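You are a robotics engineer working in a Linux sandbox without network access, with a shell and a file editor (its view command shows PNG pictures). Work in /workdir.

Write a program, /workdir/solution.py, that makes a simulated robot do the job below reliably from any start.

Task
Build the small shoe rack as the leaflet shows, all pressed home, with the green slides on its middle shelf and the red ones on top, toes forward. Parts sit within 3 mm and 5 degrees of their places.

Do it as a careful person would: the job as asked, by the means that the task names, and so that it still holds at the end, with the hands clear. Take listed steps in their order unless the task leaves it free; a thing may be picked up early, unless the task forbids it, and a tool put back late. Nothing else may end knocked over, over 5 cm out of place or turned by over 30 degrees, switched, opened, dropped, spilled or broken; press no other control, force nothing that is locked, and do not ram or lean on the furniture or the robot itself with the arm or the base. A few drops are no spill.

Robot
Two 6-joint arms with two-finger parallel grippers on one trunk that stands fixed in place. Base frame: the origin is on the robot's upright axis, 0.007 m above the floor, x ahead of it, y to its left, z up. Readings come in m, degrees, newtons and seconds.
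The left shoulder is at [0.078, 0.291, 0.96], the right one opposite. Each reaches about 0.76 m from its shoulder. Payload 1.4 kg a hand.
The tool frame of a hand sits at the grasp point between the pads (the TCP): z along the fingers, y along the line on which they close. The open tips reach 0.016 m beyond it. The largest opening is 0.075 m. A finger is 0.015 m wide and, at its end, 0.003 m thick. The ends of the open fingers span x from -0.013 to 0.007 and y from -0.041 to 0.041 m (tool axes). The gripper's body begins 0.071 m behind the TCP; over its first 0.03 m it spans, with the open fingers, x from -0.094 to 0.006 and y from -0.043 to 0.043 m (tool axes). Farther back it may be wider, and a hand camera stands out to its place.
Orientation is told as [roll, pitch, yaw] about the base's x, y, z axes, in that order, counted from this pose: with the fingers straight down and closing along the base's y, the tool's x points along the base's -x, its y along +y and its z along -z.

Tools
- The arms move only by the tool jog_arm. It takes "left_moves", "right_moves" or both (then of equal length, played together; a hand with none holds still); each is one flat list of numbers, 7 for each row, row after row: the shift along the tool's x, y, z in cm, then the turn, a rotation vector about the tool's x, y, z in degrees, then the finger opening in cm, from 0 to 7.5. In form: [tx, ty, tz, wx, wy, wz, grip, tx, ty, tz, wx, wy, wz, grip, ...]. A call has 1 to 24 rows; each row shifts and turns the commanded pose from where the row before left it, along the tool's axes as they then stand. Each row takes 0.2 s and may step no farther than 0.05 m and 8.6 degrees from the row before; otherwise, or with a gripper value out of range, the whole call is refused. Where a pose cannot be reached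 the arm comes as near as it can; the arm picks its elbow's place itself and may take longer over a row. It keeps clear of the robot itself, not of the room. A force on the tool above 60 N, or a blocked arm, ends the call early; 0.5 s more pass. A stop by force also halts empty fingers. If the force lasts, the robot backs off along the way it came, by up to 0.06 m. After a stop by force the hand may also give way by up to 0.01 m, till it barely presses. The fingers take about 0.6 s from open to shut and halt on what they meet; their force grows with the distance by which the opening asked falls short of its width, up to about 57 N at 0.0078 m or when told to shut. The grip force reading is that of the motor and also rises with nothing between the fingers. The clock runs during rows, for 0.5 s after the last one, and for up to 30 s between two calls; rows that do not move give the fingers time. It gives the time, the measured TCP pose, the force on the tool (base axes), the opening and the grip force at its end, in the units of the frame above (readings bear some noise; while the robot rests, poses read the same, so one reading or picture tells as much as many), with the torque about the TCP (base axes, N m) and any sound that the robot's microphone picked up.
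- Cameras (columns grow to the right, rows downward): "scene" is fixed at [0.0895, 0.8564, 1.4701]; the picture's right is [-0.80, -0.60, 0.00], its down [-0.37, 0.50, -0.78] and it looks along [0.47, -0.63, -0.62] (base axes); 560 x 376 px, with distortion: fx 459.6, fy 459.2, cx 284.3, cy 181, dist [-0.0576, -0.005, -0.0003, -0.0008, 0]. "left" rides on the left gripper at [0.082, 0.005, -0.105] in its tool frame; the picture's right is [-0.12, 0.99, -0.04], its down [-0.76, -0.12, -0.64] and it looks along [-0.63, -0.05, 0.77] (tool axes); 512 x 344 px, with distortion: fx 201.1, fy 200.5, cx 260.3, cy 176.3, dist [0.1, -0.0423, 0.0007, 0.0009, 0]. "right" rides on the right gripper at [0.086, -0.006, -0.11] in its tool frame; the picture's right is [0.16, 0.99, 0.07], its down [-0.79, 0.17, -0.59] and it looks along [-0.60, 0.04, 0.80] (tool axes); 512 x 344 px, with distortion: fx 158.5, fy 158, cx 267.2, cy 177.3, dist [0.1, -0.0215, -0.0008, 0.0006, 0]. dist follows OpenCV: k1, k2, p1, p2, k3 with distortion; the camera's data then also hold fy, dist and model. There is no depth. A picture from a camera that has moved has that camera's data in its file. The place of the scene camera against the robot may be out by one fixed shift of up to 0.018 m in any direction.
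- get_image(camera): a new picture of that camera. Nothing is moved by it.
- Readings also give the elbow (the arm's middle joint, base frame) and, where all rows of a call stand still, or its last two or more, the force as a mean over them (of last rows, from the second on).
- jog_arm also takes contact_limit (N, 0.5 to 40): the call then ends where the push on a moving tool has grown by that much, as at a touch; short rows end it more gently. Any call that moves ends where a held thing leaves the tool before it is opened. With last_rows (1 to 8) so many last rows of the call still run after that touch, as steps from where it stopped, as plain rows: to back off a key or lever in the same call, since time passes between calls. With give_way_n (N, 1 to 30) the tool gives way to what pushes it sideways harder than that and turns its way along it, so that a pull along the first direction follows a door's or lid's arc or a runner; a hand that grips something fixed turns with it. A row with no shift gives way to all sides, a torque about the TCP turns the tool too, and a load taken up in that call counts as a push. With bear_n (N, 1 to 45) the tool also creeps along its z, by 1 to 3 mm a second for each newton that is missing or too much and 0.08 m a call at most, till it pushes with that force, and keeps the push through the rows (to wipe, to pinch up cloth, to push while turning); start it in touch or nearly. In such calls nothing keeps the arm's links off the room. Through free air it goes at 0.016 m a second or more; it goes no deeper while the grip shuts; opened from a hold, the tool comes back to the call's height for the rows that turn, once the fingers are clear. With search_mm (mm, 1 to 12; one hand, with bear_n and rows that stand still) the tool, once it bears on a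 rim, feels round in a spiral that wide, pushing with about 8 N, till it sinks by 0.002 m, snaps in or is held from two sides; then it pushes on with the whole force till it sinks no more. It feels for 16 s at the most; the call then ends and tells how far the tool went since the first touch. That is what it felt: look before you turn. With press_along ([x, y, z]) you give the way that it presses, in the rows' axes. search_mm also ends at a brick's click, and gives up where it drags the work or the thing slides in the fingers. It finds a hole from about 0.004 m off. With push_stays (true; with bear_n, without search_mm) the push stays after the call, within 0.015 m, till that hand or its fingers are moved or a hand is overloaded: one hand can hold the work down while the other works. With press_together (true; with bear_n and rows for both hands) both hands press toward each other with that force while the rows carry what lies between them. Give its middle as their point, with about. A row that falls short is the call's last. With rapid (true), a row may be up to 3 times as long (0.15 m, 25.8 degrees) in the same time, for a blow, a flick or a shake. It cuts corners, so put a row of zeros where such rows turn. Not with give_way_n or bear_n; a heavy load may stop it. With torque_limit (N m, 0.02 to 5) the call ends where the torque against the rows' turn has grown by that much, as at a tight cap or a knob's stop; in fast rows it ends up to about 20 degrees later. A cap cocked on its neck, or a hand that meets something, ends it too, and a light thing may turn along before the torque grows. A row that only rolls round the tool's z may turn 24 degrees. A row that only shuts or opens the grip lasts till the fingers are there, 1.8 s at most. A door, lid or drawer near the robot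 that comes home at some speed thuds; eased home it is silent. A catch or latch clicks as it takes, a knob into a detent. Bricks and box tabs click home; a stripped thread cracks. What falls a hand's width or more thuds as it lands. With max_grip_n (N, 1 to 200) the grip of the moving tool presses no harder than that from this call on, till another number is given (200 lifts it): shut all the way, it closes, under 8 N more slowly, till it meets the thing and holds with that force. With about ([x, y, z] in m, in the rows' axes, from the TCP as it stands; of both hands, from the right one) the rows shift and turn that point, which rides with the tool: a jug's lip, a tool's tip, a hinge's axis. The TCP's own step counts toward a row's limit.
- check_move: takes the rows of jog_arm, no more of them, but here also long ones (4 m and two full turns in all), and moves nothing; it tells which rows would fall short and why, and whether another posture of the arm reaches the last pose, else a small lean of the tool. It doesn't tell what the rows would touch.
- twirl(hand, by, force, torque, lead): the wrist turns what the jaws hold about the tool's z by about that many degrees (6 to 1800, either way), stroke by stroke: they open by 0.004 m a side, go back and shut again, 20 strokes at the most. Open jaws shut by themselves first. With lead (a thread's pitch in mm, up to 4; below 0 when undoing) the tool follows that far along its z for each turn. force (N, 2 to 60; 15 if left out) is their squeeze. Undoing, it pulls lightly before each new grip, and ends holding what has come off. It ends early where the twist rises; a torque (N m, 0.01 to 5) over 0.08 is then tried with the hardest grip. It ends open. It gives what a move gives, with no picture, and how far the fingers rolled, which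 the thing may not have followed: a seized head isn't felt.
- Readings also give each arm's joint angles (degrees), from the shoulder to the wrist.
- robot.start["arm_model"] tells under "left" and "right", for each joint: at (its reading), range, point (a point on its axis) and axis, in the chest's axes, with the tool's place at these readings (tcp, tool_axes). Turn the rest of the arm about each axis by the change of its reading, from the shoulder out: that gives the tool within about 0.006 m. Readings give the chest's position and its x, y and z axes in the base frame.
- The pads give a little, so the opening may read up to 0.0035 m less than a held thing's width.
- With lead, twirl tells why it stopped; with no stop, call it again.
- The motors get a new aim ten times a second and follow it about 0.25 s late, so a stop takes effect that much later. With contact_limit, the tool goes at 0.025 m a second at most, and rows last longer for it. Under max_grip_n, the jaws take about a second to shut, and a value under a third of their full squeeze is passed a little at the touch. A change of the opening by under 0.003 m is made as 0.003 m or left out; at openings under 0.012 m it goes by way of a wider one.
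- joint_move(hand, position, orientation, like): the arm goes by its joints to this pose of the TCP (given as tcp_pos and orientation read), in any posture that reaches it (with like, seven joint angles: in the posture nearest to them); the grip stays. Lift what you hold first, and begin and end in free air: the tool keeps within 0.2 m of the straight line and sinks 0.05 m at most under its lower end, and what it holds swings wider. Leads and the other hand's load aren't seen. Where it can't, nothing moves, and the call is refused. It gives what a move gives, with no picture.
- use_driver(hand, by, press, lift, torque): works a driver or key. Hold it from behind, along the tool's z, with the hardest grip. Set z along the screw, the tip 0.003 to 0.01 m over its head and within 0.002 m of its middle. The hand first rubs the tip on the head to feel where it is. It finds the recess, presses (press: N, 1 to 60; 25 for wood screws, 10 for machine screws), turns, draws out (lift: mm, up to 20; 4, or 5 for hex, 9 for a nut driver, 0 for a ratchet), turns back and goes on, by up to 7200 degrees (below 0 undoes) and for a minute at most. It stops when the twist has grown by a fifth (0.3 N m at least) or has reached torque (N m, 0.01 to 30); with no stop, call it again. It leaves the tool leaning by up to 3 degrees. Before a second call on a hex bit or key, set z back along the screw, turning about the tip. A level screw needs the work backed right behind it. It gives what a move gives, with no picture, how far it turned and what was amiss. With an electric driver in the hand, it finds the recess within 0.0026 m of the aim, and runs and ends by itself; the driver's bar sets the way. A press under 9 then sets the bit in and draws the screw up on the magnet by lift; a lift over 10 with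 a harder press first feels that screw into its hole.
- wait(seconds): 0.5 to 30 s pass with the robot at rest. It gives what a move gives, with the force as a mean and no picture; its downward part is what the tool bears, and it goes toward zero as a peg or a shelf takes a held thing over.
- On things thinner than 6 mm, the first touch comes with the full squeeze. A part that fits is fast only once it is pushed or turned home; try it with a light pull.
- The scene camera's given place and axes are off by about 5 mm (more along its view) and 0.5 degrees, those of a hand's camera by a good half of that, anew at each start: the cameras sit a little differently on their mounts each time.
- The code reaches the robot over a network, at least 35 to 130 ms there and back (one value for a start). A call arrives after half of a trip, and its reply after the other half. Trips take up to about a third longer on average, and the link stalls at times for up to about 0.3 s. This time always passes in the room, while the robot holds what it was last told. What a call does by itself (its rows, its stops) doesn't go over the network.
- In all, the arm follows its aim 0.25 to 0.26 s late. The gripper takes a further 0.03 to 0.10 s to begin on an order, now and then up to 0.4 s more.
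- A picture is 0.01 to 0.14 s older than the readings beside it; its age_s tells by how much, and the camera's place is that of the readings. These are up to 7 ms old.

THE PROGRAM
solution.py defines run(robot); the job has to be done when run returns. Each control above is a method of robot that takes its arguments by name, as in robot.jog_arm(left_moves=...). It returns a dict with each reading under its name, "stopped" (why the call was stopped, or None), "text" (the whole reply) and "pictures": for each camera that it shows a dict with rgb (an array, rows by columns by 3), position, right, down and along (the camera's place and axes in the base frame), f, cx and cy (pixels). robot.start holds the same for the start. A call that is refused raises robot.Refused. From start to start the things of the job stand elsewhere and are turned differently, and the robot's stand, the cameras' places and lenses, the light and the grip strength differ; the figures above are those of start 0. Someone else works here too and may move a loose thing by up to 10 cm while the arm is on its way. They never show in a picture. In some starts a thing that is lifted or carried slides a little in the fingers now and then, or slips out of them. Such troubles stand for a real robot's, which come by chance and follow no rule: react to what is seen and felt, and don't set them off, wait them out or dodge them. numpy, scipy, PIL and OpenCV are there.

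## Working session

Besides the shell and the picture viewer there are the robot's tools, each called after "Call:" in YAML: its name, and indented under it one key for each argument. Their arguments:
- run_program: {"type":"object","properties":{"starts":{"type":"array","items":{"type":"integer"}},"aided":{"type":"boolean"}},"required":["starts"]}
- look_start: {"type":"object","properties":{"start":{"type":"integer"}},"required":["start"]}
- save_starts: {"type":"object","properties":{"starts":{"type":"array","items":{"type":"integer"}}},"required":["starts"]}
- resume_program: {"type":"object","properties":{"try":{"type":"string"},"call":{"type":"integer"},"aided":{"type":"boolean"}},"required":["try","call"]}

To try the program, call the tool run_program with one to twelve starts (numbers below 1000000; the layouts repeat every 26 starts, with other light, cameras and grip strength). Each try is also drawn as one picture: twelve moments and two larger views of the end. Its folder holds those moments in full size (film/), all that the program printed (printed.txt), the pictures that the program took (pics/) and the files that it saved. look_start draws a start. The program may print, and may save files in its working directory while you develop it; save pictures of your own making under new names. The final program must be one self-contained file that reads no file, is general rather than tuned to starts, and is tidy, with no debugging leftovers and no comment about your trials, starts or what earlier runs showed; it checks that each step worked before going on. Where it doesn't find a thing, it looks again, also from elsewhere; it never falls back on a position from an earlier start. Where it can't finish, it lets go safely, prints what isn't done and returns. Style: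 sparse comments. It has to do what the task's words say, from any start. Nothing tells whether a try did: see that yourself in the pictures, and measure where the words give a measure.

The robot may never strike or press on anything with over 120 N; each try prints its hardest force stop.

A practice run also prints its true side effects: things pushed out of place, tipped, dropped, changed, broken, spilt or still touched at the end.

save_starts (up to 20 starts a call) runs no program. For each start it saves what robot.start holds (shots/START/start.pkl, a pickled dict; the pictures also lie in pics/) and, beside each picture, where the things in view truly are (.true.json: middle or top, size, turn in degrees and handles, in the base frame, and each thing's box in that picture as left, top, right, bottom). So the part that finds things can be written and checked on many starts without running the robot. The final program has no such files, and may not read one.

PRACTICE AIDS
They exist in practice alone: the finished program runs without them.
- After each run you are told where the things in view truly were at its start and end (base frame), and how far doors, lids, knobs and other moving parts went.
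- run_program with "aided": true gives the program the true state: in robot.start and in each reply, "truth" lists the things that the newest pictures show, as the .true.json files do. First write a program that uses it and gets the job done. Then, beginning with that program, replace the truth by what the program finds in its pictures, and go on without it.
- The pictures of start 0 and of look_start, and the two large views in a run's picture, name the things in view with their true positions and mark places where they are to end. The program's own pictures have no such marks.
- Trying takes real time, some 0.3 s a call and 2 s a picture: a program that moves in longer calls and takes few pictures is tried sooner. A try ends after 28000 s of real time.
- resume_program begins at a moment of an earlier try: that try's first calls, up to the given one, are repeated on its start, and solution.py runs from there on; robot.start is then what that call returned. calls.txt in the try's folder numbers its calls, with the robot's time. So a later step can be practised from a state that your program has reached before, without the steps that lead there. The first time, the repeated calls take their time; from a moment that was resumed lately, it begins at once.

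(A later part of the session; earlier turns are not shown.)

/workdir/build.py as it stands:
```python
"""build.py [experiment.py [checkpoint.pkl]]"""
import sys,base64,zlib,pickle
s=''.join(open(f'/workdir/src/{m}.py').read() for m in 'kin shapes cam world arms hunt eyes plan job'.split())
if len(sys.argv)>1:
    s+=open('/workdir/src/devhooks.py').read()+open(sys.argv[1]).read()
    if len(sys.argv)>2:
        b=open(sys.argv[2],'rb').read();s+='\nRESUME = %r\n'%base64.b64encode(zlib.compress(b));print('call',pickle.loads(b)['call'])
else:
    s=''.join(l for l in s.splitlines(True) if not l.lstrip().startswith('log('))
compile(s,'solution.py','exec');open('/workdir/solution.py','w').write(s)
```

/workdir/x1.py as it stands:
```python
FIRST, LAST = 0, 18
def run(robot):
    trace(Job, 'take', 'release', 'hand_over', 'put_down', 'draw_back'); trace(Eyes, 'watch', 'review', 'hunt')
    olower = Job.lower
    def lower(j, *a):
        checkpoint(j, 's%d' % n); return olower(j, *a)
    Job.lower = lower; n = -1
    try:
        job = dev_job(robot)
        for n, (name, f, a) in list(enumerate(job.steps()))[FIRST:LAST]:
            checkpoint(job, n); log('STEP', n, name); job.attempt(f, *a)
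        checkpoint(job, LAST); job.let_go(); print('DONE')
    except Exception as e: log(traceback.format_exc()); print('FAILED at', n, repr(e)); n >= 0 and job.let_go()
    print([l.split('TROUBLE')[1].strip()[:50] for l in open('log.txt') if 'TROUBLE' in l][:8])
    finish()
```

```bash
cd /workdir && rm -f runs/04[0-7]*/v*.pkl; python build.py x1.py && cat src/job.py && df -h . | tail -1
```

```text
# ---------------------------------------------------------------- the job

SPRING_BACK = 0.0008  # of a slide, towards its heel, when its strap is let go


class Landings:
    """Learns from missed landings how the arm drifts as it sinks, and where a hole that is known so roughly may yet be."""

    def __init__(self, rng, doubt):
        self.holes, self.odds = rng.normal(0, doubt, (300, 2)), np.ones(300)
        self.spot = self.aim = np.zeros(2)
        self.drifts = [np.zeros(2)]

    def chance(self, spot):
        return np.exp(-(length(self.holes - spot[..., None, :]) / 0.0011) ** 2)

    def missed(self, start, end):
        self.drifts.append(np.clip(0.7 * (end - start), -0.002, 0.002))
        self.odds *= 1 - 0.85 * self.chance(start + self.drifts[-1])
        self.spot = self.holes[np.argmax(self.chance(self.holes) @ self.odds)]
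        self.aim = self.spot - np.sum(self.drifts, 0) / (len(self.drifts) - 0.7)


class Job:
    def __init__(self, robot):
        self.world = World(robot.start)
        self.arms = Arms(robot, self.world)
        self.eyes = Eyes(robot, self.world, self.arms)
        self.planner = Planner(self.world)
        self.failures = 0

    def take(self, hand, thing, grip):
        """Closes the hand on a thing."""
        world, arms = self.world, self.arms
        company = [world.block, thing] if thing.parent is world.block else [thing]
        cameras = [hand] + [other for other in SIDE if other == thing.parent] + ["scene"]
        planned = world.place(thing) @ grip.T
        arms.opening[hand] = grip.opening
        arms.travel(hand, arms.standoff(hand, planned, 0.05))
        for distance, stride in ((0.035, 0.015), (0, 0.008)):
            self.eyes.confirm(cameras, company)
            if gap(planned, world.place(thing) @ grip.T)[0] > 0.02 or thing in world.fallen() and world.overlaps(thing):
                raise Trouble(f"the {thing.name} has moved")
            arms.opening[hand], T = self.planner.entry(hand, thing, grip)
            arms.glide(hand, backed(world.place(thing) @ T, distance), stride)
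        self.eyes.look(cameras, company)
        log("grip miss", pd(inv(world.place(thing) @ T) @ world.hand(hand)), "nudge", mm(gap(T, grip.T)[0]), mm(arms.opening[hand]))
        if gap(world.place(thing) @ T, world.hand(hand))[0] > 0.002:
            arms.glide(hand, world.place(thing) @ T, 0.004)
        arms.grip(hand, 0, 25 if thing.shape is SLIDE else 200)
        log("width", world.width[hand], grip.width)
        if not {SLIDE: 0.5, SHELF: 0.75, TUBE: 0.95}[thing.shape] * grip.width - 0.002 < world.width[hand] < 1.1 * grip.width + 0.002:
            world.attach(thing, None if thing.parent is world.block else thing.parent)
            raise Trouble(f"the fingers missed the {thing.name}")
        thing.girth = max(grip.width, world.width[hand])
        world.attach(thing, hand)
        world.loosen(thing, spread([0.5, 2 + 1000 * gap(T, grip.T)[0], 0.5], [2, 0.5, 2]), world.hand(hand))
        world.assume(lambda X: untwist(world.relative(thing, hand, X) @ grip.T)[:, 1::2], spread(0.4, 0.7)[1::2])

    def fetch(self, hand, thing, grip):
        self.arms.park(OTHER[hand])
        self.take(hand, thing, grip)
        self.arms.back_off(hand, 0.04, UP)

    def carrying(self, hand, place):
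        """The hand's pose at which what it holds has this place."""
        return place @ inv(self.world.relative(self.world.held(hand), hand))

    def carry(self, hand, place, height):
        """Takes what the hand holds to some height over a place; ends early, telling False, if it slides in the fingers."""
        world, thing = self.world, self.world.held(hand)
        held = world.relative(thing, hand)
        if world.roofed(thing):
            raise Trouble(f"the {thing.name} is still under a shelf")

        def steady():
            self.eyes.look([hand] if thing.shape is TUBE else [hand, "scene"], [thing])
            log("slip", pd(world.relative(thing, hand) @ inv(held)))
            far, turn = gap(inv(held), inv(world.relative(thing, hand)))
            return far < 0.008 and turn < 5

        return self.arms.travel(hand, self.arms.standoff(hand, self.carrying(hand, place), height, UP), steady)

    def release(self, hand, parent=None):
        world, thing = self.world, self.world.held(hand)
        self.arms.relax(hand)
        if thing:
            world.attach(thing, parent)
            world.loosen(thing, spread(1.5, 1.5))
        self.arms.grip(hand, min((thing.girth if thing else world.width[hand]) + 0.015, OPEN))
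        self.arms.back_off(hand, 0.04)

    def hand_over(self, giver, meeting):
        thing, (place, grip) = self.world.held(giver), meeting
        if self.carry(giver, place, 0):
            self.take(OTHER[giver], thing, grip)
            self.release(giver)

    def put_down(self, hand, place):
        if self.carry(hand, place, 0.03):
            self.arms.glide(hand, self.carrying(hand, place), 0.01)
            self.release(hand)

    def regrip(self, hand, goal):
        """Works towards a hold that suits the goal; failing that, towards any other hold."""
        thing, meet, lay = self.world.held(hand), (self.planner.meeting, self.hand_over), (self.planner.station, self.put_down)
        for aim, (plan, act) in itertools.product((goal, None), {TUBE: [meet], SHELF: [meet, lay], SLIDE: [lay]}[thing.shape]):
            found = plan(hand, aim)
            if found is not None:
                return act(hand, found)
        raise Trouble(f"the {thing.name} can't be gripped anew")

    def bring(self, things, parent, T):
        """Brings one of the things over pose T in the parent; tells the hand and the pose for the way round it is held."""
        world, planner = self.world, self.planner
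        for _ in range(12):
            goal = world.within(parent, T)
            hand = next((hand for hand in SIDE if world.held(hand)), None)
            if hand is None:
                self.fetch(*planner.pick(things, goal))
                continue
            things = [world.held(hand)]
            self.arms.park(OTHER[hand])
            way = planner.delivery(hand, goal)
            if way is None:
                self.regrip(hand, goal)
            elif self.carry(hand, world.within(parent, T @ way), 0.035):
                return hand, T @ way
        raise Trouble(f"no grip suits the {things[0].name}")

    def miss(self, thing, parent, T, spots, X=None):
        """How far the thing's spots lie from where they would at pose T in the parent."""
        return apply(self.world.place(thing, X) - self.world.within(parent, T, X), spots * self.world.size)

    def lower(self, hand, parent, T, spots, depth, play):
        """Sets what the hand holds down at pose T, where its spots go in by depth if they are no farther off than play."""
        world, arms, thing = self.world, self.arms, self.world.held(hand)
        T, landings = shift(z=depth) @ T, Landings(world.rng, 0.0014 if depth else 0)

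        def goal(height):
            return self.carrying(hand, shift(*landings.aim, height) @ world.within(parent, T))

        def look():
            self.eyes.look([hand, OTHER[hand]], [parent, thing])
            miss = self.miss(thing, parent, T, spots)
            log("seen", *mm(miss), arms.force[hand], "aim", mm(landings.aim))
            return miss[:, :2], miss[:, 2]

        def arrived():
            if depth:
                return arms.snaps or heights.max() < -depth * world.size / 2 and length(aside).max() < 0.0035
            borne = arms.force[hand][2] > free + 3
            return heights.mean() < (0.003 if borne else 0.001) and length(aside).max() < play + 0.0003

        for turn in range(4):
            if turn % 2 == 0:
                self.eyes.watch(OTHER[hand], [parent, thing], apply(world.within(parent, T), spots * world.size) + 0.01 * UP)
            self.eyes.confirm([OTHER[hand], hand, "scene"], [parent, thing])
            arms.glide(hand, goal(0.014))
            for n in range(6):
                arms.approach(hand, goal(0.003 if n else 0.006), 0.008 * UP, n > 0)
                if arms.snaps:
                    return
                (aside, heights), free = look(), arms.force[hand][2]
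                start, play = aside, play + 0.00005
                if length(aside - landings.aim).max() > play and heights.max() > -0.002:
                    continue
                for _ in range(3):
                    arms.sink(hand, heights.mean() + 0.001 + depth * (0.33 if heights.max() > -0.002 else 0.8))
                    aside, heights = look()
                    if arrived():
                        return
                    astray = length(aside - landings.spot).max() > (play if heights.max() > -0.002 else 0.0035)
                    if astray or arms.force[hand][2] > free + 7:
                        break
                landings.missed(start.mean(0), aside.mean(0))
                log("landed beside")
                if thing.shape is TUBE and arms.force[hand][2] > free + 2.5:
                    world.assume(lambda X: self.miss(thing, parent, T, spots, X)[..., 2], [0.0012])
                if arms.force[hand][2] > free + 7:
                    break
            arms.glide(hand, shift(z=0.02 - heights.min()) @ world.hand(hand), 0.008)
        raise Trouble(f"the {thing.name} didn't get to its place")

    def insert(self, hand, parent, T, foot):
        """Presses the held tube into its socket. Without a snap, it is drawn out to show its foot and tried once more."""
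        world, arms, tube = self.world, self.arms, self.world.held(hand)
        for again in (False, True):
            self.lower(hand, parent, T, foot, SOCKET_DEPTH, 0.001)
            arms.press({hand: world.hand(hand)[:3, 3]}, 19)
            world.stir(parent.root(), 1.5, 0.5)
            if arms.snaps:
                return
            self.eyes.look([OTHER[hand], hand], [parent, tube])
            log("after pressing", mm(self.miss(tube, parent, T, foot)))
            if again and length(self.miss(tube, parent, T, foot)[0, :2]) < 0.0035:
                return
            arms.back_off(hand, 0.035, UP)
        raise Trouble("the tube isn't in its socket")

    def push(self, thing, spots):
        """Presses a part home with the shut fingers, a hand on each spot."""
        world, arms = self.world, self.arms
        pushes = self.planner.pushes(thing, apply(world.place(thing), spots * world.size))
        for hand in SIDE:
            self.arms.park(hand)
        for hand, T, _ in pushes:
            log("push", hand, 180 - tilt_of(T), _)
            arms.opening[hand] = 0
            arms.travel(hand, arms.standoff(hand, world.place(thing) @ T, 0.03, UP))
            self.eyes.confirm([hand, "scene"], [thing])
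            arms.glide(hand, shift(z=0.014) @ world.place(thing) @ T)
            for again in (False, True, True):
                over = shift(z=0.005) @ world.place(thing) @ T
                if not again or gap(over, world.hand(hand))[0] > 0.002:
                    arms.approach(hand, over, 0.008 * UP, again)
                    self.eyes.look([hand], [thing])
            log("push miss", pd(inv(shift(z=0.005) @ world.place(thing) @ T) @ world.hand(hand)))
            arms.sink(hand, (world.hand(hand) - world.place(thing) @ T)[2, 3])
        arms.press({hand: apply(world.hand(hand), contact) for hand, _, contact in pushes}, 19 if len(spots) > 1 else 24)
        world.stir(thing.root(), 1.5, 0.5)
        for hand, _, _ in pushes:
            arms.back_off(hand, 0.03, UP)

    def fit(self, things, parent, home, spots, tops):
        """Puts one of the things at pose home, where it enters at its spots, and presses on its tops till it snaps in."""
        world, arms = self.world, self.arms
        thing = next((thing for thing in things if thing.parent is parent), None)
        if thing is None:
            hand, T = self.bring(things, parent, home)
            thing, spots = world.held(hand), apply(inv(T) @ home, spots)
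            try:
                if thing.shape is TUBE:
                    self.insert(hand, parent, T, spots)
                else:
                    self.lower(hand, parent, T, spots, SOCKET_DEPTH, 0.0008)
            except Trouble:
                if not arms.snaps:  # what has snapped in must be let go, or the hand would lift the rack
                    raise
            world.put(thing, parent, home, spread([0.3, 0.3, 1.5], 0.3 if arms.snaps else 1))
            self.release(hand)
        if not arms.snaps:
            self.push(thing, tops)
        if not arms.snaps:
            raise Trouble(f"the {thing.name} didn't snap in")
        world.put(thing, parent, home, spread(0.3, 0.15))
        thing.done = True

    def set_tube(self, shelf, corner):
        tubes = [tube for tube in self.world.tubes if not tube.done]
        if self.world.relative(self.world.shelves[1], self.world.block)[0, 3] > 0:
            tubes.reverse()  # the block is emptied from the side where the next shelf lies
        self.fit(tubes, shelf, self.world.facing(shelf) @ shift(*corner - SOCKET_DEPTH * UP), 0 * UP[None], TUBE_LENGTH * UP[None])

    def set_shelf(self, shelf, below):
        self.fit([shelf], below, self.world.facing(below) @ shift(z=STOREY), CORNERS - SHELF_HEIGHT * UP, HUBS)

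    def berth(self, shelf, side):
        """A slide's place on a shelf, with its toe towards the robot."""
        return self.world.facing(shelf) @ pose(rz(-90), (side * SLIDE_AT, 0, 0))

    def lies_at(self, slide, shelf, home, play):
        self.eyes.confirm([*SIDE, "scene"], [shelf, slide])
        off = untwist(inv(home) @ self.world.relative(slide, shelf))
        log("slide off", pd(twist(off)))
        return length(off[:2]) < play and abs(off[2]) < 0.004 and length(off[3:]) < np.radians(3.5)

    def set_slide(self, colour, shelf, side):
        world, home = self.world, self.berth(shelf, side)
        slides = [slide for slide in world.slides if slide.colour == colour and not slide.done]
        hand = self.bring(slides, shelf, home)[0]
        slide = world.held(hand)
        self.lower(hand, shelf, home @ shift(SPRING_BACK), SLIDE_SPOTS, 0, 0.0011)
        self.release(hand, shelf)
        world.assume(lambda X: untwist(inv(home) @ world.relative(slide, shelf, X))[:, 2:5], spread(0.4, 0.5)[2:5])
        slide.done = self.lies_at(slide, shelf, home, 0.0019 + 0.00013 * self.failures)
        if not slide.done:
            raise Trouble(f"the {slide.name} lies off its place")

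    def check_slide(self, colour, shelf, side):
        """Sets a slide anew if it hasn't stayed in its place."""
        world, home = self.world, self.berth(shelf, side)
        for slide in world.slides:
            if slide.done and gap(home, world.relative(slide, shelf))[0] < SLIDE_AT:
                slide.done = False
                world.stir(slide, 1, 1)
                self.eyes.watch("left", [shelf, slide], apply(world.place(slide), SLIDE_SPOTS))
                slide.done = self.lies_at(slide, shelf, home, 0.0026)
                if slide.done:
                    return
        self.set_slide(colour, shelf, side)

    def steps(self):
        world, checks = self.world, []
        blue, cream, pink = world.shelves

        def reach(spot):
            return min(length(apply(world.place(blue) @ world.facing(blue), spot) - arm_base(hand)) for hand in SIDE)

        for below, above, colour in ((blue, cream, "green"), (cream, pink, "red")):
            for corner in sorted(CORNERS, key=lambda corner: (-corner[1], -reach(corner))):
                yield f"a tube on the {below.name}", self.set_tube, (below, corner)
            yield from checks
            yield f"the {above.name}", self.set_shelf, (above, below)
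            sides = sorted((1, -1), key=lambda side: -reach([side * SLIDE_AT, 0, 0]))
            for side in sides:
                yield f"a {colour} slide", self.set_slide, (colour, above, side)
            checks = [(f"the check of a {colour} slide", self.check_slide, (colour, above, side)) for side in sides]
        yield from checks

    def draw_back(self):
        """Takes the hands out into free air; one that is shut without a proper hold opens first."""
        world, arms = self.world, self.arms
        for hand in SIDE:
            thing = world.held(hand)
            if thing and world.width[hand] < 0.003:
                thing.parent = thing.T = None
            with contextlib.suppress(Trouble):
                if world.held(hand) or arms.opening[hand]:
                    arms.back_off(hand, 0, UP if thing else None)
                else:
                    self.release(hand)

    def attempt(self, step, *arguments):
        self.arms.snaps = 0
        for self.failures in range(7):
            self.planner.whim = max(self.failures - 1, 0) / 2
            try:
                return step(*arguments)
            except (Trouble, np.linalg.LinAlgError):
                log("TROUBLE", sys.exc_info()[1])
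                self.draw_back()
                self.eyes.review()
        step(*arguments)

    def let_go(self):
        self.draw_back()
        for hand in SIDE:
            for _ in range(3):
                place = self.world.held(hand) and self.planner.station(hand, None)
                with contextlib.suppress(Trouble):
                    if place is not None:
                        self.put_down(hand, place)
            with contextlib.suppress(Trouble):
                if not self.world.held(hand):
                    self.arms.park(hand)


def run(robot):
    job, left = Job(robot), ["the whole rack"]
    try:
        job.eyes.survey()
        steps = list(job.steps())
        for n, (_, step, arguments) in enumerate(steps):
            left = [name for name, _, _ in steps[n:]]
            job.attempt(step, *arguments)
    except Exception as trouble:
        print(f"Stopped because {trouble}. Not done: {', '.join(left)}.")
    finally:
        job.let_go()
/dev/vda        252G   39G   43G  48% /
```

Call:
run_program:
  starts: [219,223,195,196,197,198,199,200,201,202]
  aided: true

```text
start 219: the program ran to its end; ended at 1127 s after 863 calls; force stops 0; side effects: none; picture: runs/053_start219/film.png
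truly, at the start (base frame, m): small blue shelf middle [0.473, 0.004, 0.766], turned -92.0 degrees; small green slide middle [0.37, 0.43, 0.776], turned -173.0 degrees; small green slide middle [0.514, 0.412, 0.776], turned 6.0 degrees; small red slide middle [0.286, -0.363, 0.776], turned -8.0 degrees; small red slide middle [0.52, -0.381, 0.776], turned 3.0 degrees; small cream shelf middle [0.429, 0.285, 0.766], turned 175.0 degrees; small pink shelf middle [0.378, -0.234, 0.766], turned 180.0 degrees; short tube middle [0.298, -0.066, 0.82], turned -98.0 degrees; short tube middle [0.252, -0.054, 0.82], turned 123.0 degrees; short tube middle [0.315, 0.001, 0.82], turned 134.0 degrees; short tube middle [0.269, 0.013, 0.82], turned -48.0 degrees; short tube middle [0.332, 0.068, 0.82], turned 84.0 degrees; short tube middle [0.286, 0.08, 0.82], turned 126.0 degrees; short tube middle [0.349, 0.135, 0.82], turned -159.0 degrees; short tube middle [0.303, 0.147, 0.82], turned 28.0 degrees; tube block middle [0.301, 0.04, 0.764], turned 76.0 degrees
truly, at the end (base frame, m): small blue shelf middle [0.469, 0.002, 0.766], turned -92.0 degrees; small green slide middle [0.47, 0.057, 0.934], turned 177.0 degrees; small green slide middle [0.466, -0.053, 0.934], turned 178.0 degrees; small red slide middle [0.467, -0.054, 1.063], turned 178.0 degrees; small red slide middle [0.471, 0.057, 1.063], turned 179.0 degrees; small cream shelf middle [0.469, 0.002, 0.895], turned 88.0 degrees; small pink shelf middle [0.469, 0.002, 1.023], turned -92.0 degrees; short tube middle [0.411, 0.14, 0.96], turned 7.0 degrees; short tube middle [0.402, -0.132, 0.96], turned 76.0 degrees; short tube middle [0.526, -0.136, 0.96], turned 102.0 degrees; short tube middle [0.402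, -0.132, 0.832], turned -82.0 degrees; short tube middle [0.411, 0.14, 0.832], turned 35.0 degrees; short tube middle [0.535, 0.136, 0.96], turned -132.0 degrees; short tube middle [0.526, -0.136, 0.832], turned -161.0 degrees; short tube middle [0.535, 0.136, 0.832], turned 131.0 degrees
DONE
['the green slide lies off its place', 'the red slide lies off its place']
cpu 168 MB 437

start 223: the program ran to its end; ended at 1123 s after 880 calls; force stops 0; side effects: none; picture: runs/053_start223/film.png
truly, at the start (base frame, m): small blue shelf middle [0.54, 0.143, 0.757], turned -91.0 degrees; small green slide middle [0.342, 0.513, 0.766], turned -111.0 degrees; small green slide middle [0.394, -0.256, 0.766], turned -133.0 degrees; small red slide middle [0.513, 0.558, 0.766], turned -10.0 degrees; small red slide middle [0.562, -0.245, 0.766], turned -10.0 degrees; small cream shelf middle [0.495, -0.107, 0.757], turned -2.0 degrees; small pink shelf middle [0.447, 0.367, 0.757], turned -163.0 degrees; short tube middle [0.381, 0.03, 0.807], turned 103.0 degrees; short tube middle [0.336, 0.026, 0.807], turned -60.0 degrees; short tube middle [0.375, 0.095, 0.807], turned -6.0 degrees; short tube middle [0.33, 0.091, 0.807], turned -130.0 degrees; short tube middle [0.369, 0.16, 0.807], turned -28.0 degrees; short tube middle [0.324, 0.156, 0.807], turned 136.0 degrees; short tube middle [0.363, 0.225, 0.807], turned 82.0 degrees; short tube middle [0.319, 0.221, 0.807], turned -91.0 degrees; tube block middle [0.35, 0.125, 0.755], turned 95.0 degrees
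truly, at the end (base frame, m): small blue shelf middle [0.537, 0.142, 0.757], turned -91.0 degrees; small green slide middle [0.536, 0.09, 0.916], turned 179.0 degrees; small green slide middle [0.538, 0.194, 0.916], turned 178.0 degrees; small red slide middle [0.537, 0.091, 1.037], turned 180.0 degrees; small red slide middle [0.538, 0.194, 1.037], turned -179.0 degrees; small cream shelf middle [0.537, 0.142, 0.878], turned 89.0 degrees; small pink shelf middle [0.537, 0.142, 0.999], turned 89.0 degrees; short tube middle [0.593, 0.013, 0.819], turned -144.0 degrees; short tube middle [0.481, 0.272, 0.94], turned 69.0 degrees; short tube middle [0.598, 0.27, 0.819], turned 93.0 degrees; short tube middle [0.476, 0.015, 0.819], turned -106.0 degrees; short tube middle [0.481, 0.272, 0.819], turned -2.0 degrees; short tube middle [0.476, 0.015, 0.94], turned 160.0 degrees; short tube middle [0.598, 0.27, 0.94], turned 151.0 degrees; short tube middle [0.593, 0.013, 0.94], turned -81.0 degrees; tube block middle [0.353, 0.124, 0.755], turned 95.0 degrees
DONE
['the green slide lies off its place', 'a move ended early: stopped in row 7 (left hand): ', "the red slide isn't seen where it should be"]
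cpu 183 MB 463

start 195: the program ran to its end; ended at 1319 s after 1003 calls; force stops 0; side effects: none; picture: runs/053_start195/film.png
truly, at the start (base frame, m): small blue shelf middle [0.532, -0.005, 0.774], turned -103.0 degrees; small green slide middle [0.495, 0.393, 0.785], turned -4.0 degrees; small green slide middle [0.644, 0.363, 0.785], turned 0.0 degrees; small red slide middle [0.291, -0.343, 0.785], turned -26.0 degrees; small red slide middle [0.462, -0.393, 0.785], turned -14.0 degrees; small cream shelf middle [0.526, 0.251, 0.774], turned 167.0 degrees; small pink shelf middle [0.407, -0.245, 0.774], turned 164.0 degrees; short tube middle [0.362, -0.072, 0.829], turned 126.0 degrees; short tube middle [0.315, -0.06, 0.829], turned -171.0 degrees; short tube middle [0.379, -0.003, 0.829], turned 29.0 degrees; short tube middle [0.332, 0.009, 0.829], turned -159.0 degrees; short tube middle [0.396, 0.066, 0.829], turned 130.0 degrees; short tube middle [0.349, 0.077, 0.829], turned -121.0 degrees; short tube middle [0.413, 0.135, 0.829], turned -142.0 degrees; short tube middle [0.365, 0.146, 0.829], turned -45.0 degrees; tube block middle [0.364, 0.037, 0.772], turned 76.0 degrees
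truly, at the end (base frame, m): small blue shelf middle [0.531, -0.002, 0.774], turned -103.0 degrees; small green slide middle [0.544, 0.053, 0.947], turned 167.0 degrees; small green slide middle [0.518, -0.059, 0.947], turned 167.0 degrees; small red slide middle [0.542, 0.052, 1.078], turned 167.0 degrees; small red slide middle [0.518, -0.059, 1.078], turned 167.0 degrees; small cream shelf middle [0.531, -0.002, 0.906], turned 77.0 degrees; small pink shelf middle [0.531, -0.002, 1.038], turned -103.0 degrees; short tube middle [0.438, -0.123, 0.973], turned 52.0 degrees; short tube middle [0.561, -0.152, 0.973], turned 145.0 degrees; short tube middle [0.501, 0.148, 0.973], turned 120.0 degrees; short tube middle [0.438, -0.124, 0.842], turned 171.0 degrees; short tube middle [0.5, 0.148, 0.842], turned 116.0 degrees; short tube middle [0.624, 0.119, 0.973], turned -91.0 degrees; short tube middle [0.562, -0.152, 0.842], turned 113.0 degrees; short tube middle [0.624, 0.12, 0.842], turned 45.0 degrees
DONE
['the green slide lies off its place', 'the red slide lies off its place', 'the red slide lies off its place']
cpu 164 MB 410

start 196: the program ran to its end; ended at 1273 s after 982 calls; force stops 0; side effects: none; picture: runs/053_start196/film.png
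truly, at the start (base frame, m): small blue shelf middle [0.536, -0.182, 0.772], turned -91.0 degrees; small green slide middle [0.58, -0.578, 0.783], turned -20.0 degrees; small green slide middle [0.591, 0.212, 0.783], turned -174.0 degrees; small red slide middle [0.403, 0.236, 0.783], turned 169.0 degrees; small red slide middle [0.402, -0.574, 0.783], turned 170.0 degrees; small cream shelf middle [0.477, -0.439, 0.772], turned -1.0 degrees; small pink shelf middle [0.48, 0.083, 0.772], turned 177.0 degrees; short tube middle [0.403, -0.294, 0.83], turned 143.0 degrees; short tube middle [0.352, -0.293, 0.83], turned -86.0 degrees; short tube middle [0.403, -0.219, 0.83], turned 77.0 degrees; short tube middle [0.352, -0.219, 0.83], turned 82.0 degrees; short tube middle [0.403, -0.144, 0.83], turned -158.0 degrees; short tube middle [0.352, -0.144, 0.83], turned 32.0 degrees; short tube middle [0.403, -0.069, 0.83], turned -9.0 degrees; short tube middle [0.352, -0.069, 0.83], turned 22.0 degrees; tube block middle [0.377, -0.181, 0.77], turned 90.0 degrees
truly, at the end (base frame, m): small blue shelf middle [0.53, -0.182, 0.772], turned -91.0 degrees; small green slide middle [0.528, -0.242, 0.954], turned 179.0 degrees; small green slide middle [0.532, -0.121, 0.954], turned 179.0 degrees; small red slide middle [0.529, -0.243, 1.093], turned 179.0 degrees; small red slide middle [0.533, -0.122, 1.093], turned 179.0 degrees; small cream shelf middle [0.53, -0.182, 0.911], turned -91.0 degrees; small pink shelf middle [0.53, -0.182, 1.05], turned 89.0 degrees; short tube middle [0.594, -0.33, 0.843], turned 157.0 degrees; short tube middle [0.6, -0.036, 0.843], turned -102.0 degrees; short tube middle [0.466, -0.033, 0.843], turned 46.0 degrees; short tube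 middle [0.46, -0.328, 0.843], turned 111.0 degrees; short tube middle [0.466, -0.033, 0.982], turned -158.0 degrees; short tube middle [0.6, -0.036, 0.982], turned -44.0 degrees; short tube middle [0.46, -0.328, 0.982], turned -26.0 degrees; short tube middle [0.594, -0.33, 0.982], turned -54.0 degrees; tube block middle [0.379, -0.181, 0.77], turned 90.0 degrees
DONE
['the green slide lies off its place', 'the green slide lies off its place', 'a move ended early: stopped in row 10 (right hand)']
cpu 183 MB 444

start 197: the program ran to its end; ended at 993 s after 751 calls; force stops 0; side effects: none; picture: runs/053_start197/film.png
truly, at the start (base frame, m): small blue shelf middle [0.54, 0.143, 0.757], turned -91.0 degrees; small green slide middle [0.342, 0.513, 0.766], turned -111.0 degrees; small green slide middle [0.394, -0.256, 0.766], turned -133.0 degrees; small red slide middle [0.513, 0.558, 0.766], turned -10.0 degrees; small red slide middle [0.562, -0.245, 0.766], turned -10.0 degrees; small cream shelf middle [0.495, -0.107, 0.757], turned -2.0 degrees; small pink shelf middle [0.447, 0.367, 0.757], turned -163.0 degrees; short tube middle [0.381, 0.03, 0.807], turned 103.0 degrees; short tube middle [0.336, 0.026, 0.807], turned -60.0 degrees; short tube middle [0.375, 0.095, 0.807], turned -6.0 degrees; short tube middle [0.33, 0.091, 0.807], turned -130.0 degrees; short tube middle [0.369, 0.16, 0.807], turned -28.0 degrees; short tube middle [0.324, 0.156, 0.807], turned 136.0 degrees; short tube middle [0.363, 0.225, 0.807], turned 82.0 degrees; short tube middle [0.319, 0.221, 0.807], turned -91.0 degrees; tube block middle [0.35, 0.125, 0.755], turned 95.0 degrees
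truly, at the end (base frame, m): small blue shelf middle [0.54, 0.143, 0.757], turned -91.0 degrees; small green slide middle [0.538, 0.091, 0.916], turned 179.0 degrees; small green slide middle [0.541, 0.194, 0.916], turned 179.0 degrees; small red slide middle [0.538, 0.09, 1.037], turned 179.0 degrees; small red slide middle [0.542, 0.196, 1.037], turned 179.0 degrees; small cream shelf middle [0.54, 0.143, 0.878], turned 89.0 degrees; small pink shelf middle [0.54, 0.143, 0.999], turned 89.0 degrees; short tube middle [0.595, 0.013, 0.819], turned -144.0 degrees; short tube middle [0.484, 0.273, 0.94], turned 39.0 degrees; short tube middle [0.602, 0.27, 0.819], turned 93.0 degrees; short tube middle [0.478, 0.016, 0.819], turned -91.0 degrees; short tube middle [0.485, 0.273, 0.819], turned -4.0 degrees; short tube middle [0.595, 0.013, 0.94], turned 175.0 degrees; short tube middle [0.478, 0.016, 0.94], turned 76.0 degrees; short tube middle [0.601, 0.27, 0.94], turned -22.0 degrees; tube block middle [0.353, 0.124, 0.755], turned 95.0 degrees
DONE
[]
cpu 131 MB 419

start 198: the program ran to its end; ended at 853 s after 657 calls; force stops 0; side effects: none; picture: runs/053_start198/film.png
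truly, at the start (base frame, m): small blue shelf middle [0.502, -0.034, 0.773], turned -99.0 degrees; small green slide middle [0.371, 0.358, 0.783], turned -164.0 degrees; small green slide middle [0.377, -0.418, 0.783], turned -160.0 degrees; small red slide middle [0.514, 0.371, 0.783], turned -170.0 degrees; small red slide middle [0.513, -0.41, 0.783], turned -175.0 degrees; small cream shelf middle [0.454, 0.208, 0.773], turned 177.0 degrees; small pink shelf middle [0.442, -0.291, 0.773], turned -177.0 degrees; short tube middle [0.338, -0.153, 0.824], turned 118.0 degrees; short tube middle [0.293, -0.147, 0.824], turned 150.0 degrees; short tube middle [0.347, -0.088, 0.824], turned 60.0 degrees; short tube middle [0.303, -0.082, 0.824], turned 57.0 degrees; short tube middle [0.356, -0.023, 0.824], turned 167.0 degrees; short tube middle [0.312, -0.017, 0.824], turned -151.0 degrees; short tube middle [0.366, 0.042, 0.824], turned -37.0 degrees; short tube middle [0.321, 0.049, 0.824], turned 80.0 degrees; tube block middle [0.33, -0.052, 0.771], turned 82.0 degrees
truly, at the end (base frame, m): small blue shelf middle [0.502, -0.031, 0.773], turned -99.0 degrees; small green slide middle [0.51, 0.02, 0.933], turned 171.0 degrees; small green slide middle [0.496, -0.084, 0.933], turned 171.0 degrees; small red slide middle [0.509, 0.022, 1.056], turned 172.0 degrees; small red slide middle [0.494, -0.083, 1.056], turned 171.0 degrees; small cream shelf middle [0.502, -0.031, 0.896], turned -99.0 degrees; small pink shelf middle [0.502, -0.031, 1.018], turned -99.0 degrees; short tube middle [0.424, -0.15, 0.958], turned 43.0 degrees; short tube middle [0.54, -0.168, 0.958], turned 104.0 degrees; short tube middle [0.58, 0.088, 0.958], turned 87.0 degrees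; short tube middle [0.463, 0.106, 0.958], turned 131.0 degrees; short tube middle [0.424, -0.15, 0.836], turned 151.0 degrees; short tube middle [0.541, -0.168, 0.836], turned 148.0 degrees; short tube middle [0.58, 0.088, 0.836], turned 20.0 degrees; short tube middle [0.463, 0.106, 0.836], turned 49.0 degrees; tube block middle [0.334, -0.053, 0.771], turned 82.0 degrees
DONE
[]
cpu 109 MB 429

start 199: the program ran to its end; ended at 1015 s after 754 calls; force stops 0; side effects: none; picture: runs/053_start199/film.png
truly, at the start (base frame, m): small blue shelf middle [0.442, 0.171, 0.763], turned -93.0 degrees; small green slide middle [0.314, -0.231, 0.773], turned 20.0 degrees; small green slide middle [0.282, 0.541, 0.773], turned 179.0 degrees; small red slide middle [0.428, 0.553, 0.773], turned -13.0 degrees; small red slide middle [0.482, -0.228, 0.773], turned 14.0 degrees; small cream shelf middle [0.345, 0.412, 0.763], turned -174.0 degrees; small pink shelf middle [0.401, -0.082, 0.763], turned 176.0 degrees; short tube middle [0.238, 0.259, 0.818], turned 31.0 degrees; short tube middle [0.286, 0.265, 0.818], turned 14.0 degrees; short tube middle [0.246, 0.188, 0.818], turned -166.0 degrees; short tube middle [0.295, 0.194, 0.818], turned 21.0 degrees; short tube middle [0.255, 0.117, 0.818], turned -161.0 degrees; short tube middle [0.303, 0.123, 0.818], turned 109.0 degrees; short tube middle [0.263, 0.046, 0.818], turned -103.0 degrees; short tube middle [0.312, 0.052, 0.818], turned -156.0 degrees; tube block middle [0.275, 0.155, 0.761], turned -83.0 degrees
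truly, at the end (base frame, m): small blue shelf middle [0.442, 0.172, 0.763], turned -93.0 degrees; small green slide middle [0.444, 0.23, 0.937], turned 178.0 degrees; small green slide middle [0.438, 0.116, 0.937], turned 177.0 degrees; small red slide middle [0.439, 0.115, 1.069], turned 178.0 degrees; small red slide middle [0.444, 0.229, 1.069], turned 178.0 degrees; small cream shelf middle [0.442, 0.172, 0.896], turned -93.0 degrees; small pink shelf middle [0.442, 0.172, 1.028], turned -93.0 degrees; short tube middle [0.513, 0.309, 0.831], turned 51.0 degrees; short tube middle [0.499, 0.028, 0.831], turned -86.0 degrees; short tube middle [0.385, 0.316, 0.831], turned -131.0 degrees; short tube middle [0.371, 0.035, 0.831], turned -20.0 degrees; short tube middle [0.513, 0.309, 0.963], turned -70.0 degrees; short tube middle [0.499, 0.028, 0.963], turned 129.0 degrees; short tube middle [0.385, 0.315, 0.963], turned -8.0 degrees; short tube middle [0.371, 0.035, 0.963], turned -151.0 degrees; tube block middle [0.279, 0.154, 0.761], turned -84.0 degrees
DONE
["the green slide isn't seen where it should be"]
cpu 190 MB 421

start 200: the program ran to its end; ended at 1082 s after 853 calls; force stops 0; side effects: none; picture: runs/053_start200/film.png
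truly, at the start (base frame, m): small blue shelf middle [0.486, 0.059, 0.772], turned -95.0 degrees; small green slide middle [0.367, 0.477, 0.782], turned 18.0 degrees; small green slide middle [0.297, -0.328, 0.782], turned 58.0 degrees; small red slide middle [0.555, 0.442, 0.782], turned -178.0 degrees; small red slide middle [0.473, -0.364, 0.782], turned 169.0 degrees; small cream shelf middle [0.457, 0.323, 0.772], turned 175.0 degrees; small pink shelf middle [0.39, -0.173, 0.772], turned -3.0 degrees; short tube middle [0.334, -0.047, 0.828], turned -7.0 degrees; short tube middle [0.285, -0.043, 0.828], turned -110.0 degrees; short tube middle [0.34, 0.026, 0.828], turned 121.0 degrees; short tube middle [0.29, 0.029, 0.828], turned -74.0 degrees; short tube middle [0.345, 0.098, 0.828], turned -165.0 degrees; short tube middle [0.295, 0.102, 0.828], turned -41.0 degrees; short tube middle [0.35, 0.171, 0.828], turned 161.0 degrees; short tube middle [0.3, 0.174, 0.828], turned 55.0 degrees; tube block middle [0.317, 0.064, 0.769], turned 86.0 degrees
truly, at the end (base frame, m): small blue shelf middle [0.485, 0.057, 0.772], turned -95.0 degrees; small green slide middle [0.48, -0.001, 0.949], turned 175.0 degrees; small green slide middle [0.49, 0.114, 0.949], turned 175.0 degrees; small red slide middle [0.478, -0.001, 1.084], turned 175.0 degrees; small red slide middle [0.489, 0.116, 1.084], turned 175.0 degrees; small cream shelf middle [0.485, 0.057, 0.907], turned -95.0 degrees; small pink shelf middle [0.485, 0.057, 1.042], turned 85.0 degrees; short tube middle [0.407, -0.08, 0.976], turned -70.0 degrees; short tube middle [0.432, 0.205, 0.976], turned 9.0 degrees; short tube middle [0.537, -0.092, 0.976], turned 89.0 degrees; short tube middle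 [0.562, 0.193, 0.976], turned 65.0 degrees; short tube middle [0.407, -0.08, 0.841], turned -137.0 degrees; short tube middle [0.433, 0.205, 0.841], turned -118.0 degrees; short tube middle [0.536, -0.092, 0.841], turned -154.0 degrees; short tube middle [0.562, 0.193, 0.841], turned 144.0 degrees
DONE
["the green slide isn't seen where it should be"]
cpu 156 MB 564

start 201: the program ran to its end; ended at 1066 s after 829 calls; force stops 0; side effects: none; picture: runs/053_start201/film.png
truly, at the start (base frame, m): small blue shelf middle [0.501, -0.133, 0.758], turned -105.0 degrees; small green slide middle [0.405, -0.533, 0.768], turned -120.0 degrees; small green slide middle [0.264, -0.487, 0.768], turned -34.0 degrees; small red slide middle [0.496, 0.271, 0.768], turned 175.0 degrees; small red slide middle [0.658, 0.224, 0.768], turned -176.0 degrees; small cream shelf middle [0.517, 0.129, 0.758], turned 159.0 degrees; small pink shelf middle [0.397, -0.373, 0.758], turned -10.0 degrees; short tube middle [0.363, -0.205, 0.812], turned -92.0 degrees; short tube middle [0.315, -0.197, 0.812], turned 66.0 degrees; short tube middle [0.375, -0.135, 0.812], turned -11.0 degrees; short tube middle [0.327, -0.127, 0.812], turned -71.0 degrees; short tube middle [0.387, -0.066, 0.812], turned -65.0 degrees; short tube middle [0.339, -0.058, 0.812], turned 97.0 degrees; short tube middle [0.399, 0.003, 0.812], turned -34.0 degrees; short tube middle [0.351, 0.011, 0.812], turned -8.0 degrees; tube block middle [0.357, -0.097, 0.756], turned 80.0 degrees
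truly, at the end (base frame, m): small blue shelf middle [0.5, -0.135, 0.758], turned -105.0 degrees; small green slide middle [0.513, -0.081, 0.929], turned 165.0 degrees; small green slide middle [0.485, -0.189, 0.929], turned 165.0 degrees; small red slide middle [0.514, -0.08, 1.06], turned 165.0 degrees; small red slide middle [0.484, -0.189, 1.06], turned 166.0 degrees; small cream shelf middle [0.5, -0.135, 0.889], turned -105.0 degrees; small pink shelf middle [0.5, -0.135, 1.019], turned 75.0 degrees; short tube middle [0.525, -0.285, 0.956], turned -110.0 degrees; short tube middle [0.596, -0.017, 0.956], turned 47.0 degrees; short tube middle [0.474, 0.015, 0.956], turned 14.0 degrees; short tube middle [0.403, -0.253, 0.825], turned 150.0 degrees; short tube middle [0.403, -0.253, 0.956], turned -128.0 degrees; short tube middle [0.525, -0.285, 0.825], turned -43.0 degrees; short tube middle [0.596, -0.017, 0.825], turned -96.0 degrees; short tube middle [0.474, 0.015, 0.825], turned 103.0 degrees; tube block middle [0.359, -0.096, 0.756], turned 81.0 degrees
DONE
['the green slide has moved']
cpu 139 MB 393

start 202: the program ran to its end; ended at 1175 s after 938 calls; force stops 0; side effects: none; picture: runs/053_start202/film.png
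truly, at the start (base frame, m): small blue shelf middle [0.581, -0.169, 0.775], turned -88.0 degrees; small green slide middle [0.382, 0.212, 0.785], turned 17.0 degrees; small green slide middle [0.448, -0.533, 0.785], turned -160.0 degrees; small red slide middle [0.574, 0.198, 0.785], turned 5.0 degrees; small red slide middle [0.622, -0.565, 0.785], turned -147.0 degrees; small cream shelf middle [0.524, -0.407, 0.775], turned 179.0 degrees; small pink shelf middle [0.527, 0.081, 0.775], turned 1.0 degrees; short tube middle [0.388, -0.045, 0.829], turned 25.0 degrees; short tube middle [0.436, -0.046, 0.829], turned 56.0 degrees; short tube middle [0.386, -0.114, 0.829], turned 133.0 degrees; short tube middle [0.433, -0.116, 0.829], turned -89.0 degrees; short tube middle [0.383, -0.184, 0.829], turned -116.0 degrees; short tube middle [0.431, -0.185, 0.829], turned 137.0 degrees; short tube middle [0.381, -0.253, 0.829], turned 57.0 degrees; short tube middle [0.428, -0.255, 0.829], turned 47.0 degrees; tube block middle [0.408, -0.15, 0.773], turned -92.0 degrees
truly, at the end (base frame, m): small blue shelf middle [0.575, -0.173, 0.775], turned -88.0 degrees; small green slide middle [0.576, -0.229, 0.944], turned -178.0 degrees; small green slide middle [0.572, -0.117, 0.944], turned -178.0 degrees; small red slide middle [0.573, -0.117, 1.073], turned -178.0 degrees; small red slide middle [0.577, -0.228, 1.073], turned -177.0 degrees; small cream shelf middle [0.575, -0.173, 0.904], turned -88.0 degrees; small pink shelf middle [0.575, -0.173, 1.033], turned -88.0 degrees; short tube middle [0.508, -0.038, 0.97], turned 14.0 degrees; short tube middle [0.517, -0.312, 0.97], turned 75.0 degrees; short tube middle [0.632, -0.034, 0.97], turned 46.0 degrees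; short tube middle [0.642, -0.307, 0.97], turned -116.0 degrees; short tube middle [0.508, -0.038, 0.841], turned -127.0 degrees; short tube middle [0.517, -0.312, 0.841], turned 141.0 degrees; short tube middle [0.633, -0.034, 0.841], turned 62.0 degrees; short tube middle [0.642, -0.307, 0.841], turned -10.0 degrees; tube block middle [0.41, -0.15, 0.773], turned -92.0 degrees
DONE
['the red slide lies off its place']
cpu 150 MB 409
```

```bash
cd /workdir && python t39.py runs/053_* 2>&1 | tail -45; cat t39.py
```

```text
Traceback (most recent call last):
  File "/workdir/t39.py", line 23, in <module>
    for s in(-1,1): e=E[(E[:,0]==g)&(E[:,1]==s),2:];print(g,s,e.mean(0).round(2),e.std(0).round(2))
                         ~^^^^^
IndexError: too many indices for array: array is 1-dimensional, but 2 were indexed
import pickle,glob,numpy as np,sys
E=[]
for d in sorted(sum((glob.glob(f'runs/{r}_start*') for r in sys.argv[1:]),[])):
    if 'DONE' not in open(d+'/printed.txt').read(): continue
    got={}
    for f in sorted(glob.glob(d+'/v*.pkl'))[-6:]:
        T=pickle.load(open(f,'rb'))['truth']
        for nm in('blue shelf','pink shelf','green slide','red slide','short tube'):
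            L=[t for t in T if nm in t['name']]
            if len(L)>=len(got.get(nm,[])) and L: got[nm]=L
    P=np.array([t['centre'] for t in got['short tube']])[:,:2]
    if len(P)<8: continue
    c=P.mean(0);u,s,vt=np.linalg.svd(P-c);lat=vt[0]*np.sign(vt[0,1]);fw=vt[1]*-np.sign(vt[1,0])
    sz=np.abs((P-c)@lat).mean()/0.137
    out=[]
    for nm in('green slide','red slide'):
        for t in sorted(got[nm],key=lambda t:t['centre'][1]):
            p=np.array(t['centre'][:2])-c;e=[1000*p@fw,1000*(p@lat-np.sign(p@lat)*0.056*sz),(t['yaw']-np.degrees(np.arctan2(fw[1],fw[0]))+180)%360-180]
            out.append('%4.1f %4.1f %2.0f'%tuple(e));E.append([nm[0]=='g',np.sign(p@lat)]+e)
    print(d[5:],'%.3f'%sz,' | '.join(out))
E=np.array(E)
for g in(1,0):
    for s in(-1,1): e=E[(E[:,0]==g)&(E[:,1]==s),2:];print(g,s,e.mean(0).round(2),e.std(0).round(2))
print(np.sort(np.hypot(E[:,2],E[:,3]))[-10:].round(1),len(E))
```

```bash
cd /workdir && grep -n "TROUBLE" runs/053_start223/log.txt runs/053_start196/log.txt runs/053_start199/log.txt runs/053_start200/log.txt | cut -c1-260; cat lg.sh
```

```text
runs/053_start223/log.txt:247:[  366 #295] TROUBLE the green slide lies off its place
runs/053_start223/log.txt:675:[ 1010 #784] TROUBLE a move ended early: stopped in row 7 (left hand): the held thing left the tool; the commanded pose is now the measured one
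runs/053_start223/log.txt:692:[ 1025 #801] TROUBLE the red slide isn't seen where it should be
runs/053_start196/log.txt:261:[  416 #316] TROUBLE the green slide lies off its place
runs/053_start196/log.txt:305:[  475 #365] TROUBLE the green slide lies off its place
runs/053_start196/log.txt:764:[ 1164 #900] TROUBLE a move ended early: stopped in row 10 (right hand): the held thing left the tool; the commanded pose is now the measured one
runs/053_start199/log.txt:186:[  284 #226] TROUBLE the green slide isn't seen where it should be
runs/053_start200/log.txt:219:[  334 #256] TROUBLE the green slide isn't seen where it should be
# lg.sh run from to [v]
if [ -z "$4" ]; then F="  view"; else F=XXXX; fi
awk -v a=$2 -v b=$3 '{t=substr($0,2,5)+0} t>=a && t<=b' runs/$1/log.txt | grep -v "CHECKPOINT\|$F" | grep -v "view [0-9]* [a-z]* *$" | cut -c1-150
```

```bash
cd /workdir && python t39.py 053 2>&1 | tail -25; bash lg.sh 053_start223 1000 1060 v | head -50
```

```text
053_start195 1.017 -0.1 -1.5 -0 | -0.3 -0.4 -0 | -0.1 -1.5 -0 |  1.4 -1.8 -0
053_start196 1.075  0.7 -0.1  0 | -0.7  0.6  0 | -0.3 -1.1  0 | -1.8 -0.4  0
053_start197 0.938  0.4  0.5  0 |  0.0 -1.5  0 |  0.4 -0.5  0 | -0.9  0.5  0
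053_start198 0.945 -2.2 -0.3 -0 | -0.3 -1.3 -0 | -0.1  0.3 -0 |  1.0  0.5  1
053_start199 1.026  1.3  1.4 -0 |  0.9  0.7  1 |  0.2  0.5  1 |  0.8 -0.3  1
053_start200 1.044 -0.6  0.8  0 | -0.4 -0.7  0 |  1.4  0.6  0 |  0.8  1.2  0
053_start202 0.999  0.7 -0.3  0 |  1.0 -0.1  0 | -0.3  0.6  1 |  0.0 -0.1  0
053_start219 0.993  0.7  0.6 -0 |  0.3 -0.6 -1 | -0.4 -0.4 -0 | -0.7 -0.6  1
1 -1 [0.12 0.13 0.02] [1.03 0.85 0.22]
1 1 [ 0.06 -0.43  0.02] [0.59 0.75 0.52]
0 -1 [ 0.11 -0.17  0.27] [0.55 0.77 0.45]
0 1 [ 0.08 -0.13  0.4 ] [1.03 0.85 0.35]
[1.3 1.4 1.5 1.5 1.5 1.5 1.8 1.9 2.2 2.3] 32
[ 1007 #783]   view 397 left re6(49,1.00,1.3)
[ 1007 #783]   view 398 scene bl1(188,0.89,0.2) cr2(122,0.80,0.2) pi0(407,0.94,0.2)
[ 1007 #783] slip [-0.8  0.2 -0.9] [0.27 0.17 0.19]
[ 1010 #783] ROBOT stopped in row 7 (left hand): the held thing left the tool; the commanded pose is now the measured one ['heard: thud']
[ 1010 #784] TROUBLE a move ended early: stopped in row 7 (left hand): the held thing left the tool; the commanded pose is now the measured one
[ 1010 #784] > draw_back
[ 1014 #788] > review
[ 1014 #791]   view 399 scene pi0(372,0.86,0.2) bl1(182,0.86,0.2) cr2(112,0.74,0.1) BL3(201,1.00,0.5) gr5(59,0.87,0.4) !re6(4,0.07,0.1) re7(130,0.96,0
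[ 1014 #791]   view 400 left pi0(122,0.98,1.3) re7(76,0.97,1.6)
[ 1014 #791]   view 401 right bl1(314,0.91,1.0) cr2(71,0.80,0.8) BL3(159,1.00,2.0) gr4(66,0.81,0.8) gr5(80,0.88,0.4) !re6(9,0.14,3.7) re7(73,0.84,1.0)
[ 1017 #794]   view 402 left pi0(354,0.93,1.0) !re6(10,0.16,4.8) !re6(11,0.16,5.3)
[ 1017 #794]   view 403 scene bl1(183,0.86,0.4) cr2(110,0.74,0.0) pi0(348,0.86,0.2) !re6(0,0.00,0.1) !re6(4,0.06,0.7) !re6(28,0.35,2.0) !re6(0,0.00,0.
[ 1017 #794] slip [ 0. -0. -0.] [0. 0. 0.]
[ 1020 #797]   view 404 left pi0(242,0.85,0.8) !re6(1,0.06,1.1) !re6(0,0.00,0.0)
[ 1020 #797]   view 405 scene bl1(183,0.86,0.3) cr2(111,0.76,0.1) pi0(208,0.89,0.1) !re6(2,0.02,0.1) !re6(2,0.02,0.1) !re6(12,0.12,2.6) !re6(19,0.31,3
[ 1020 #797] slip [ 0. -0. -0.] [0. 0. 0.]
[ 1020 #797] > watch right  
[ 1025 #801]   view 406 right cr2(69,0.61,0.9) pi0(187,0.86,1.1) !re6(7,0.07,1.1) !re6(16,0.26,2.6) !re6(31,0.53,3.4) !re6(15,0.16,0.5) !re6(10,0.16,1
[ 1025 #801]   view 407 left pi0(245,0.86,0.3) !re6(8,0.29,2.9) !re6(0,0.00,0.0)
[ 1025 #801]   view 408 scene bl1(183,0.86,0.2) cr2(113,0.77,0.1) pi0(207,0.89,0.1) !re6(9,0.10,1.1) !re6(22,0.29,3.2) !re6(17,0.40,4.0) !re6(17,0.31,
[ 1025 #801] TROUBLE the red slide isn't seen where it should be
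[ 1025 #801] > draw_back
[ 1025 #801] > release left
[ 1032 #805] > review
[ 1034 #809]   view 409 scene pi0(221,0.89,0.1) bl1(108,0.93,0.3) cr2(73,0.95,0.1) BL3(159,1.00,0.5) S:re6=False re7(47,0.78,0.5)
[ 1034 #809]   view 410 left bl1(371,0.93,0.6) cr2(151,0.88,0.5) pi0(102,0.93,0.9) BL3(164,1.00,1.6) gr4(106,0.88,0.5) gr5(65,0.81,0.4) S:re6=79,0.98 
[ 1034 #809]   view 411 right pi0(192,0.87,1.1) cr2(75,0.66,0.5) gr4(41,0.79,0.8) re7(67,0.88,0.9)
[ 1044 #814]   view 412 scene pi0(348,0.90,0.2) bl1(184,0.87,0.2) cr2(114,0.78,0.1) BL3(186,0.93,0.5) gr5(57,0.85,0.6) re6(48,0.98,0.7) re7(93,0.85,0.
[ 1044 #814]   view 413 left pi0(327,0.92,1.2) bl1(221,0.99,0.5) cr2(180,0.69,0.4) gr4(59,0.63,0.3) gr5(74,0.83,0.7) re6(79,0.90,0.4) !re7(46,0.45,0.4
[ 1044 #814]   view 414 right bl1(306,0.94,0.5) pi0(84,0.93,0.8) cr2(110,0.80,0.3) BL3(189,1.00,0.5) gr4(78,0.92,0.6) gr5(73,0.89,0.4) re6(119,0.99,2.
[ 1050 #815] > take left red slide6 tilt 49
[ 1054 #818]   view 415 left !bl1(150,0.59,2.0) re6(68,0.77,3.4)
[ 1054 #818]   view 416 scene bl1(181,0.85,0.2) cr2(116,0.77,0.1) pi0(398,0.92,0.2)
[ 1056 #821]   view 417 left bl1(78,0.65,1.3) re6(67,0.79,1.0)
[ 1056 #821]   view 418 scene bl1(181,0.85,0.1) cr2(118,0.79,0.1) pi0(399,0.93,0.1)
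[ 1058 #824]   view 419 left bl1(67,0.80,1.0) re6(52,0.80,0.7)
[ 1058 #824]   view 420 scene bl1(182,0.86,0.1) cr2(117,0.78,0.1) pi0(400,0.93,0.1)
[ 1058 #824] grip miss [-0.   1.7  1.6] [-0.42 -0.39  0.12] nudge 0.0 75.0
```

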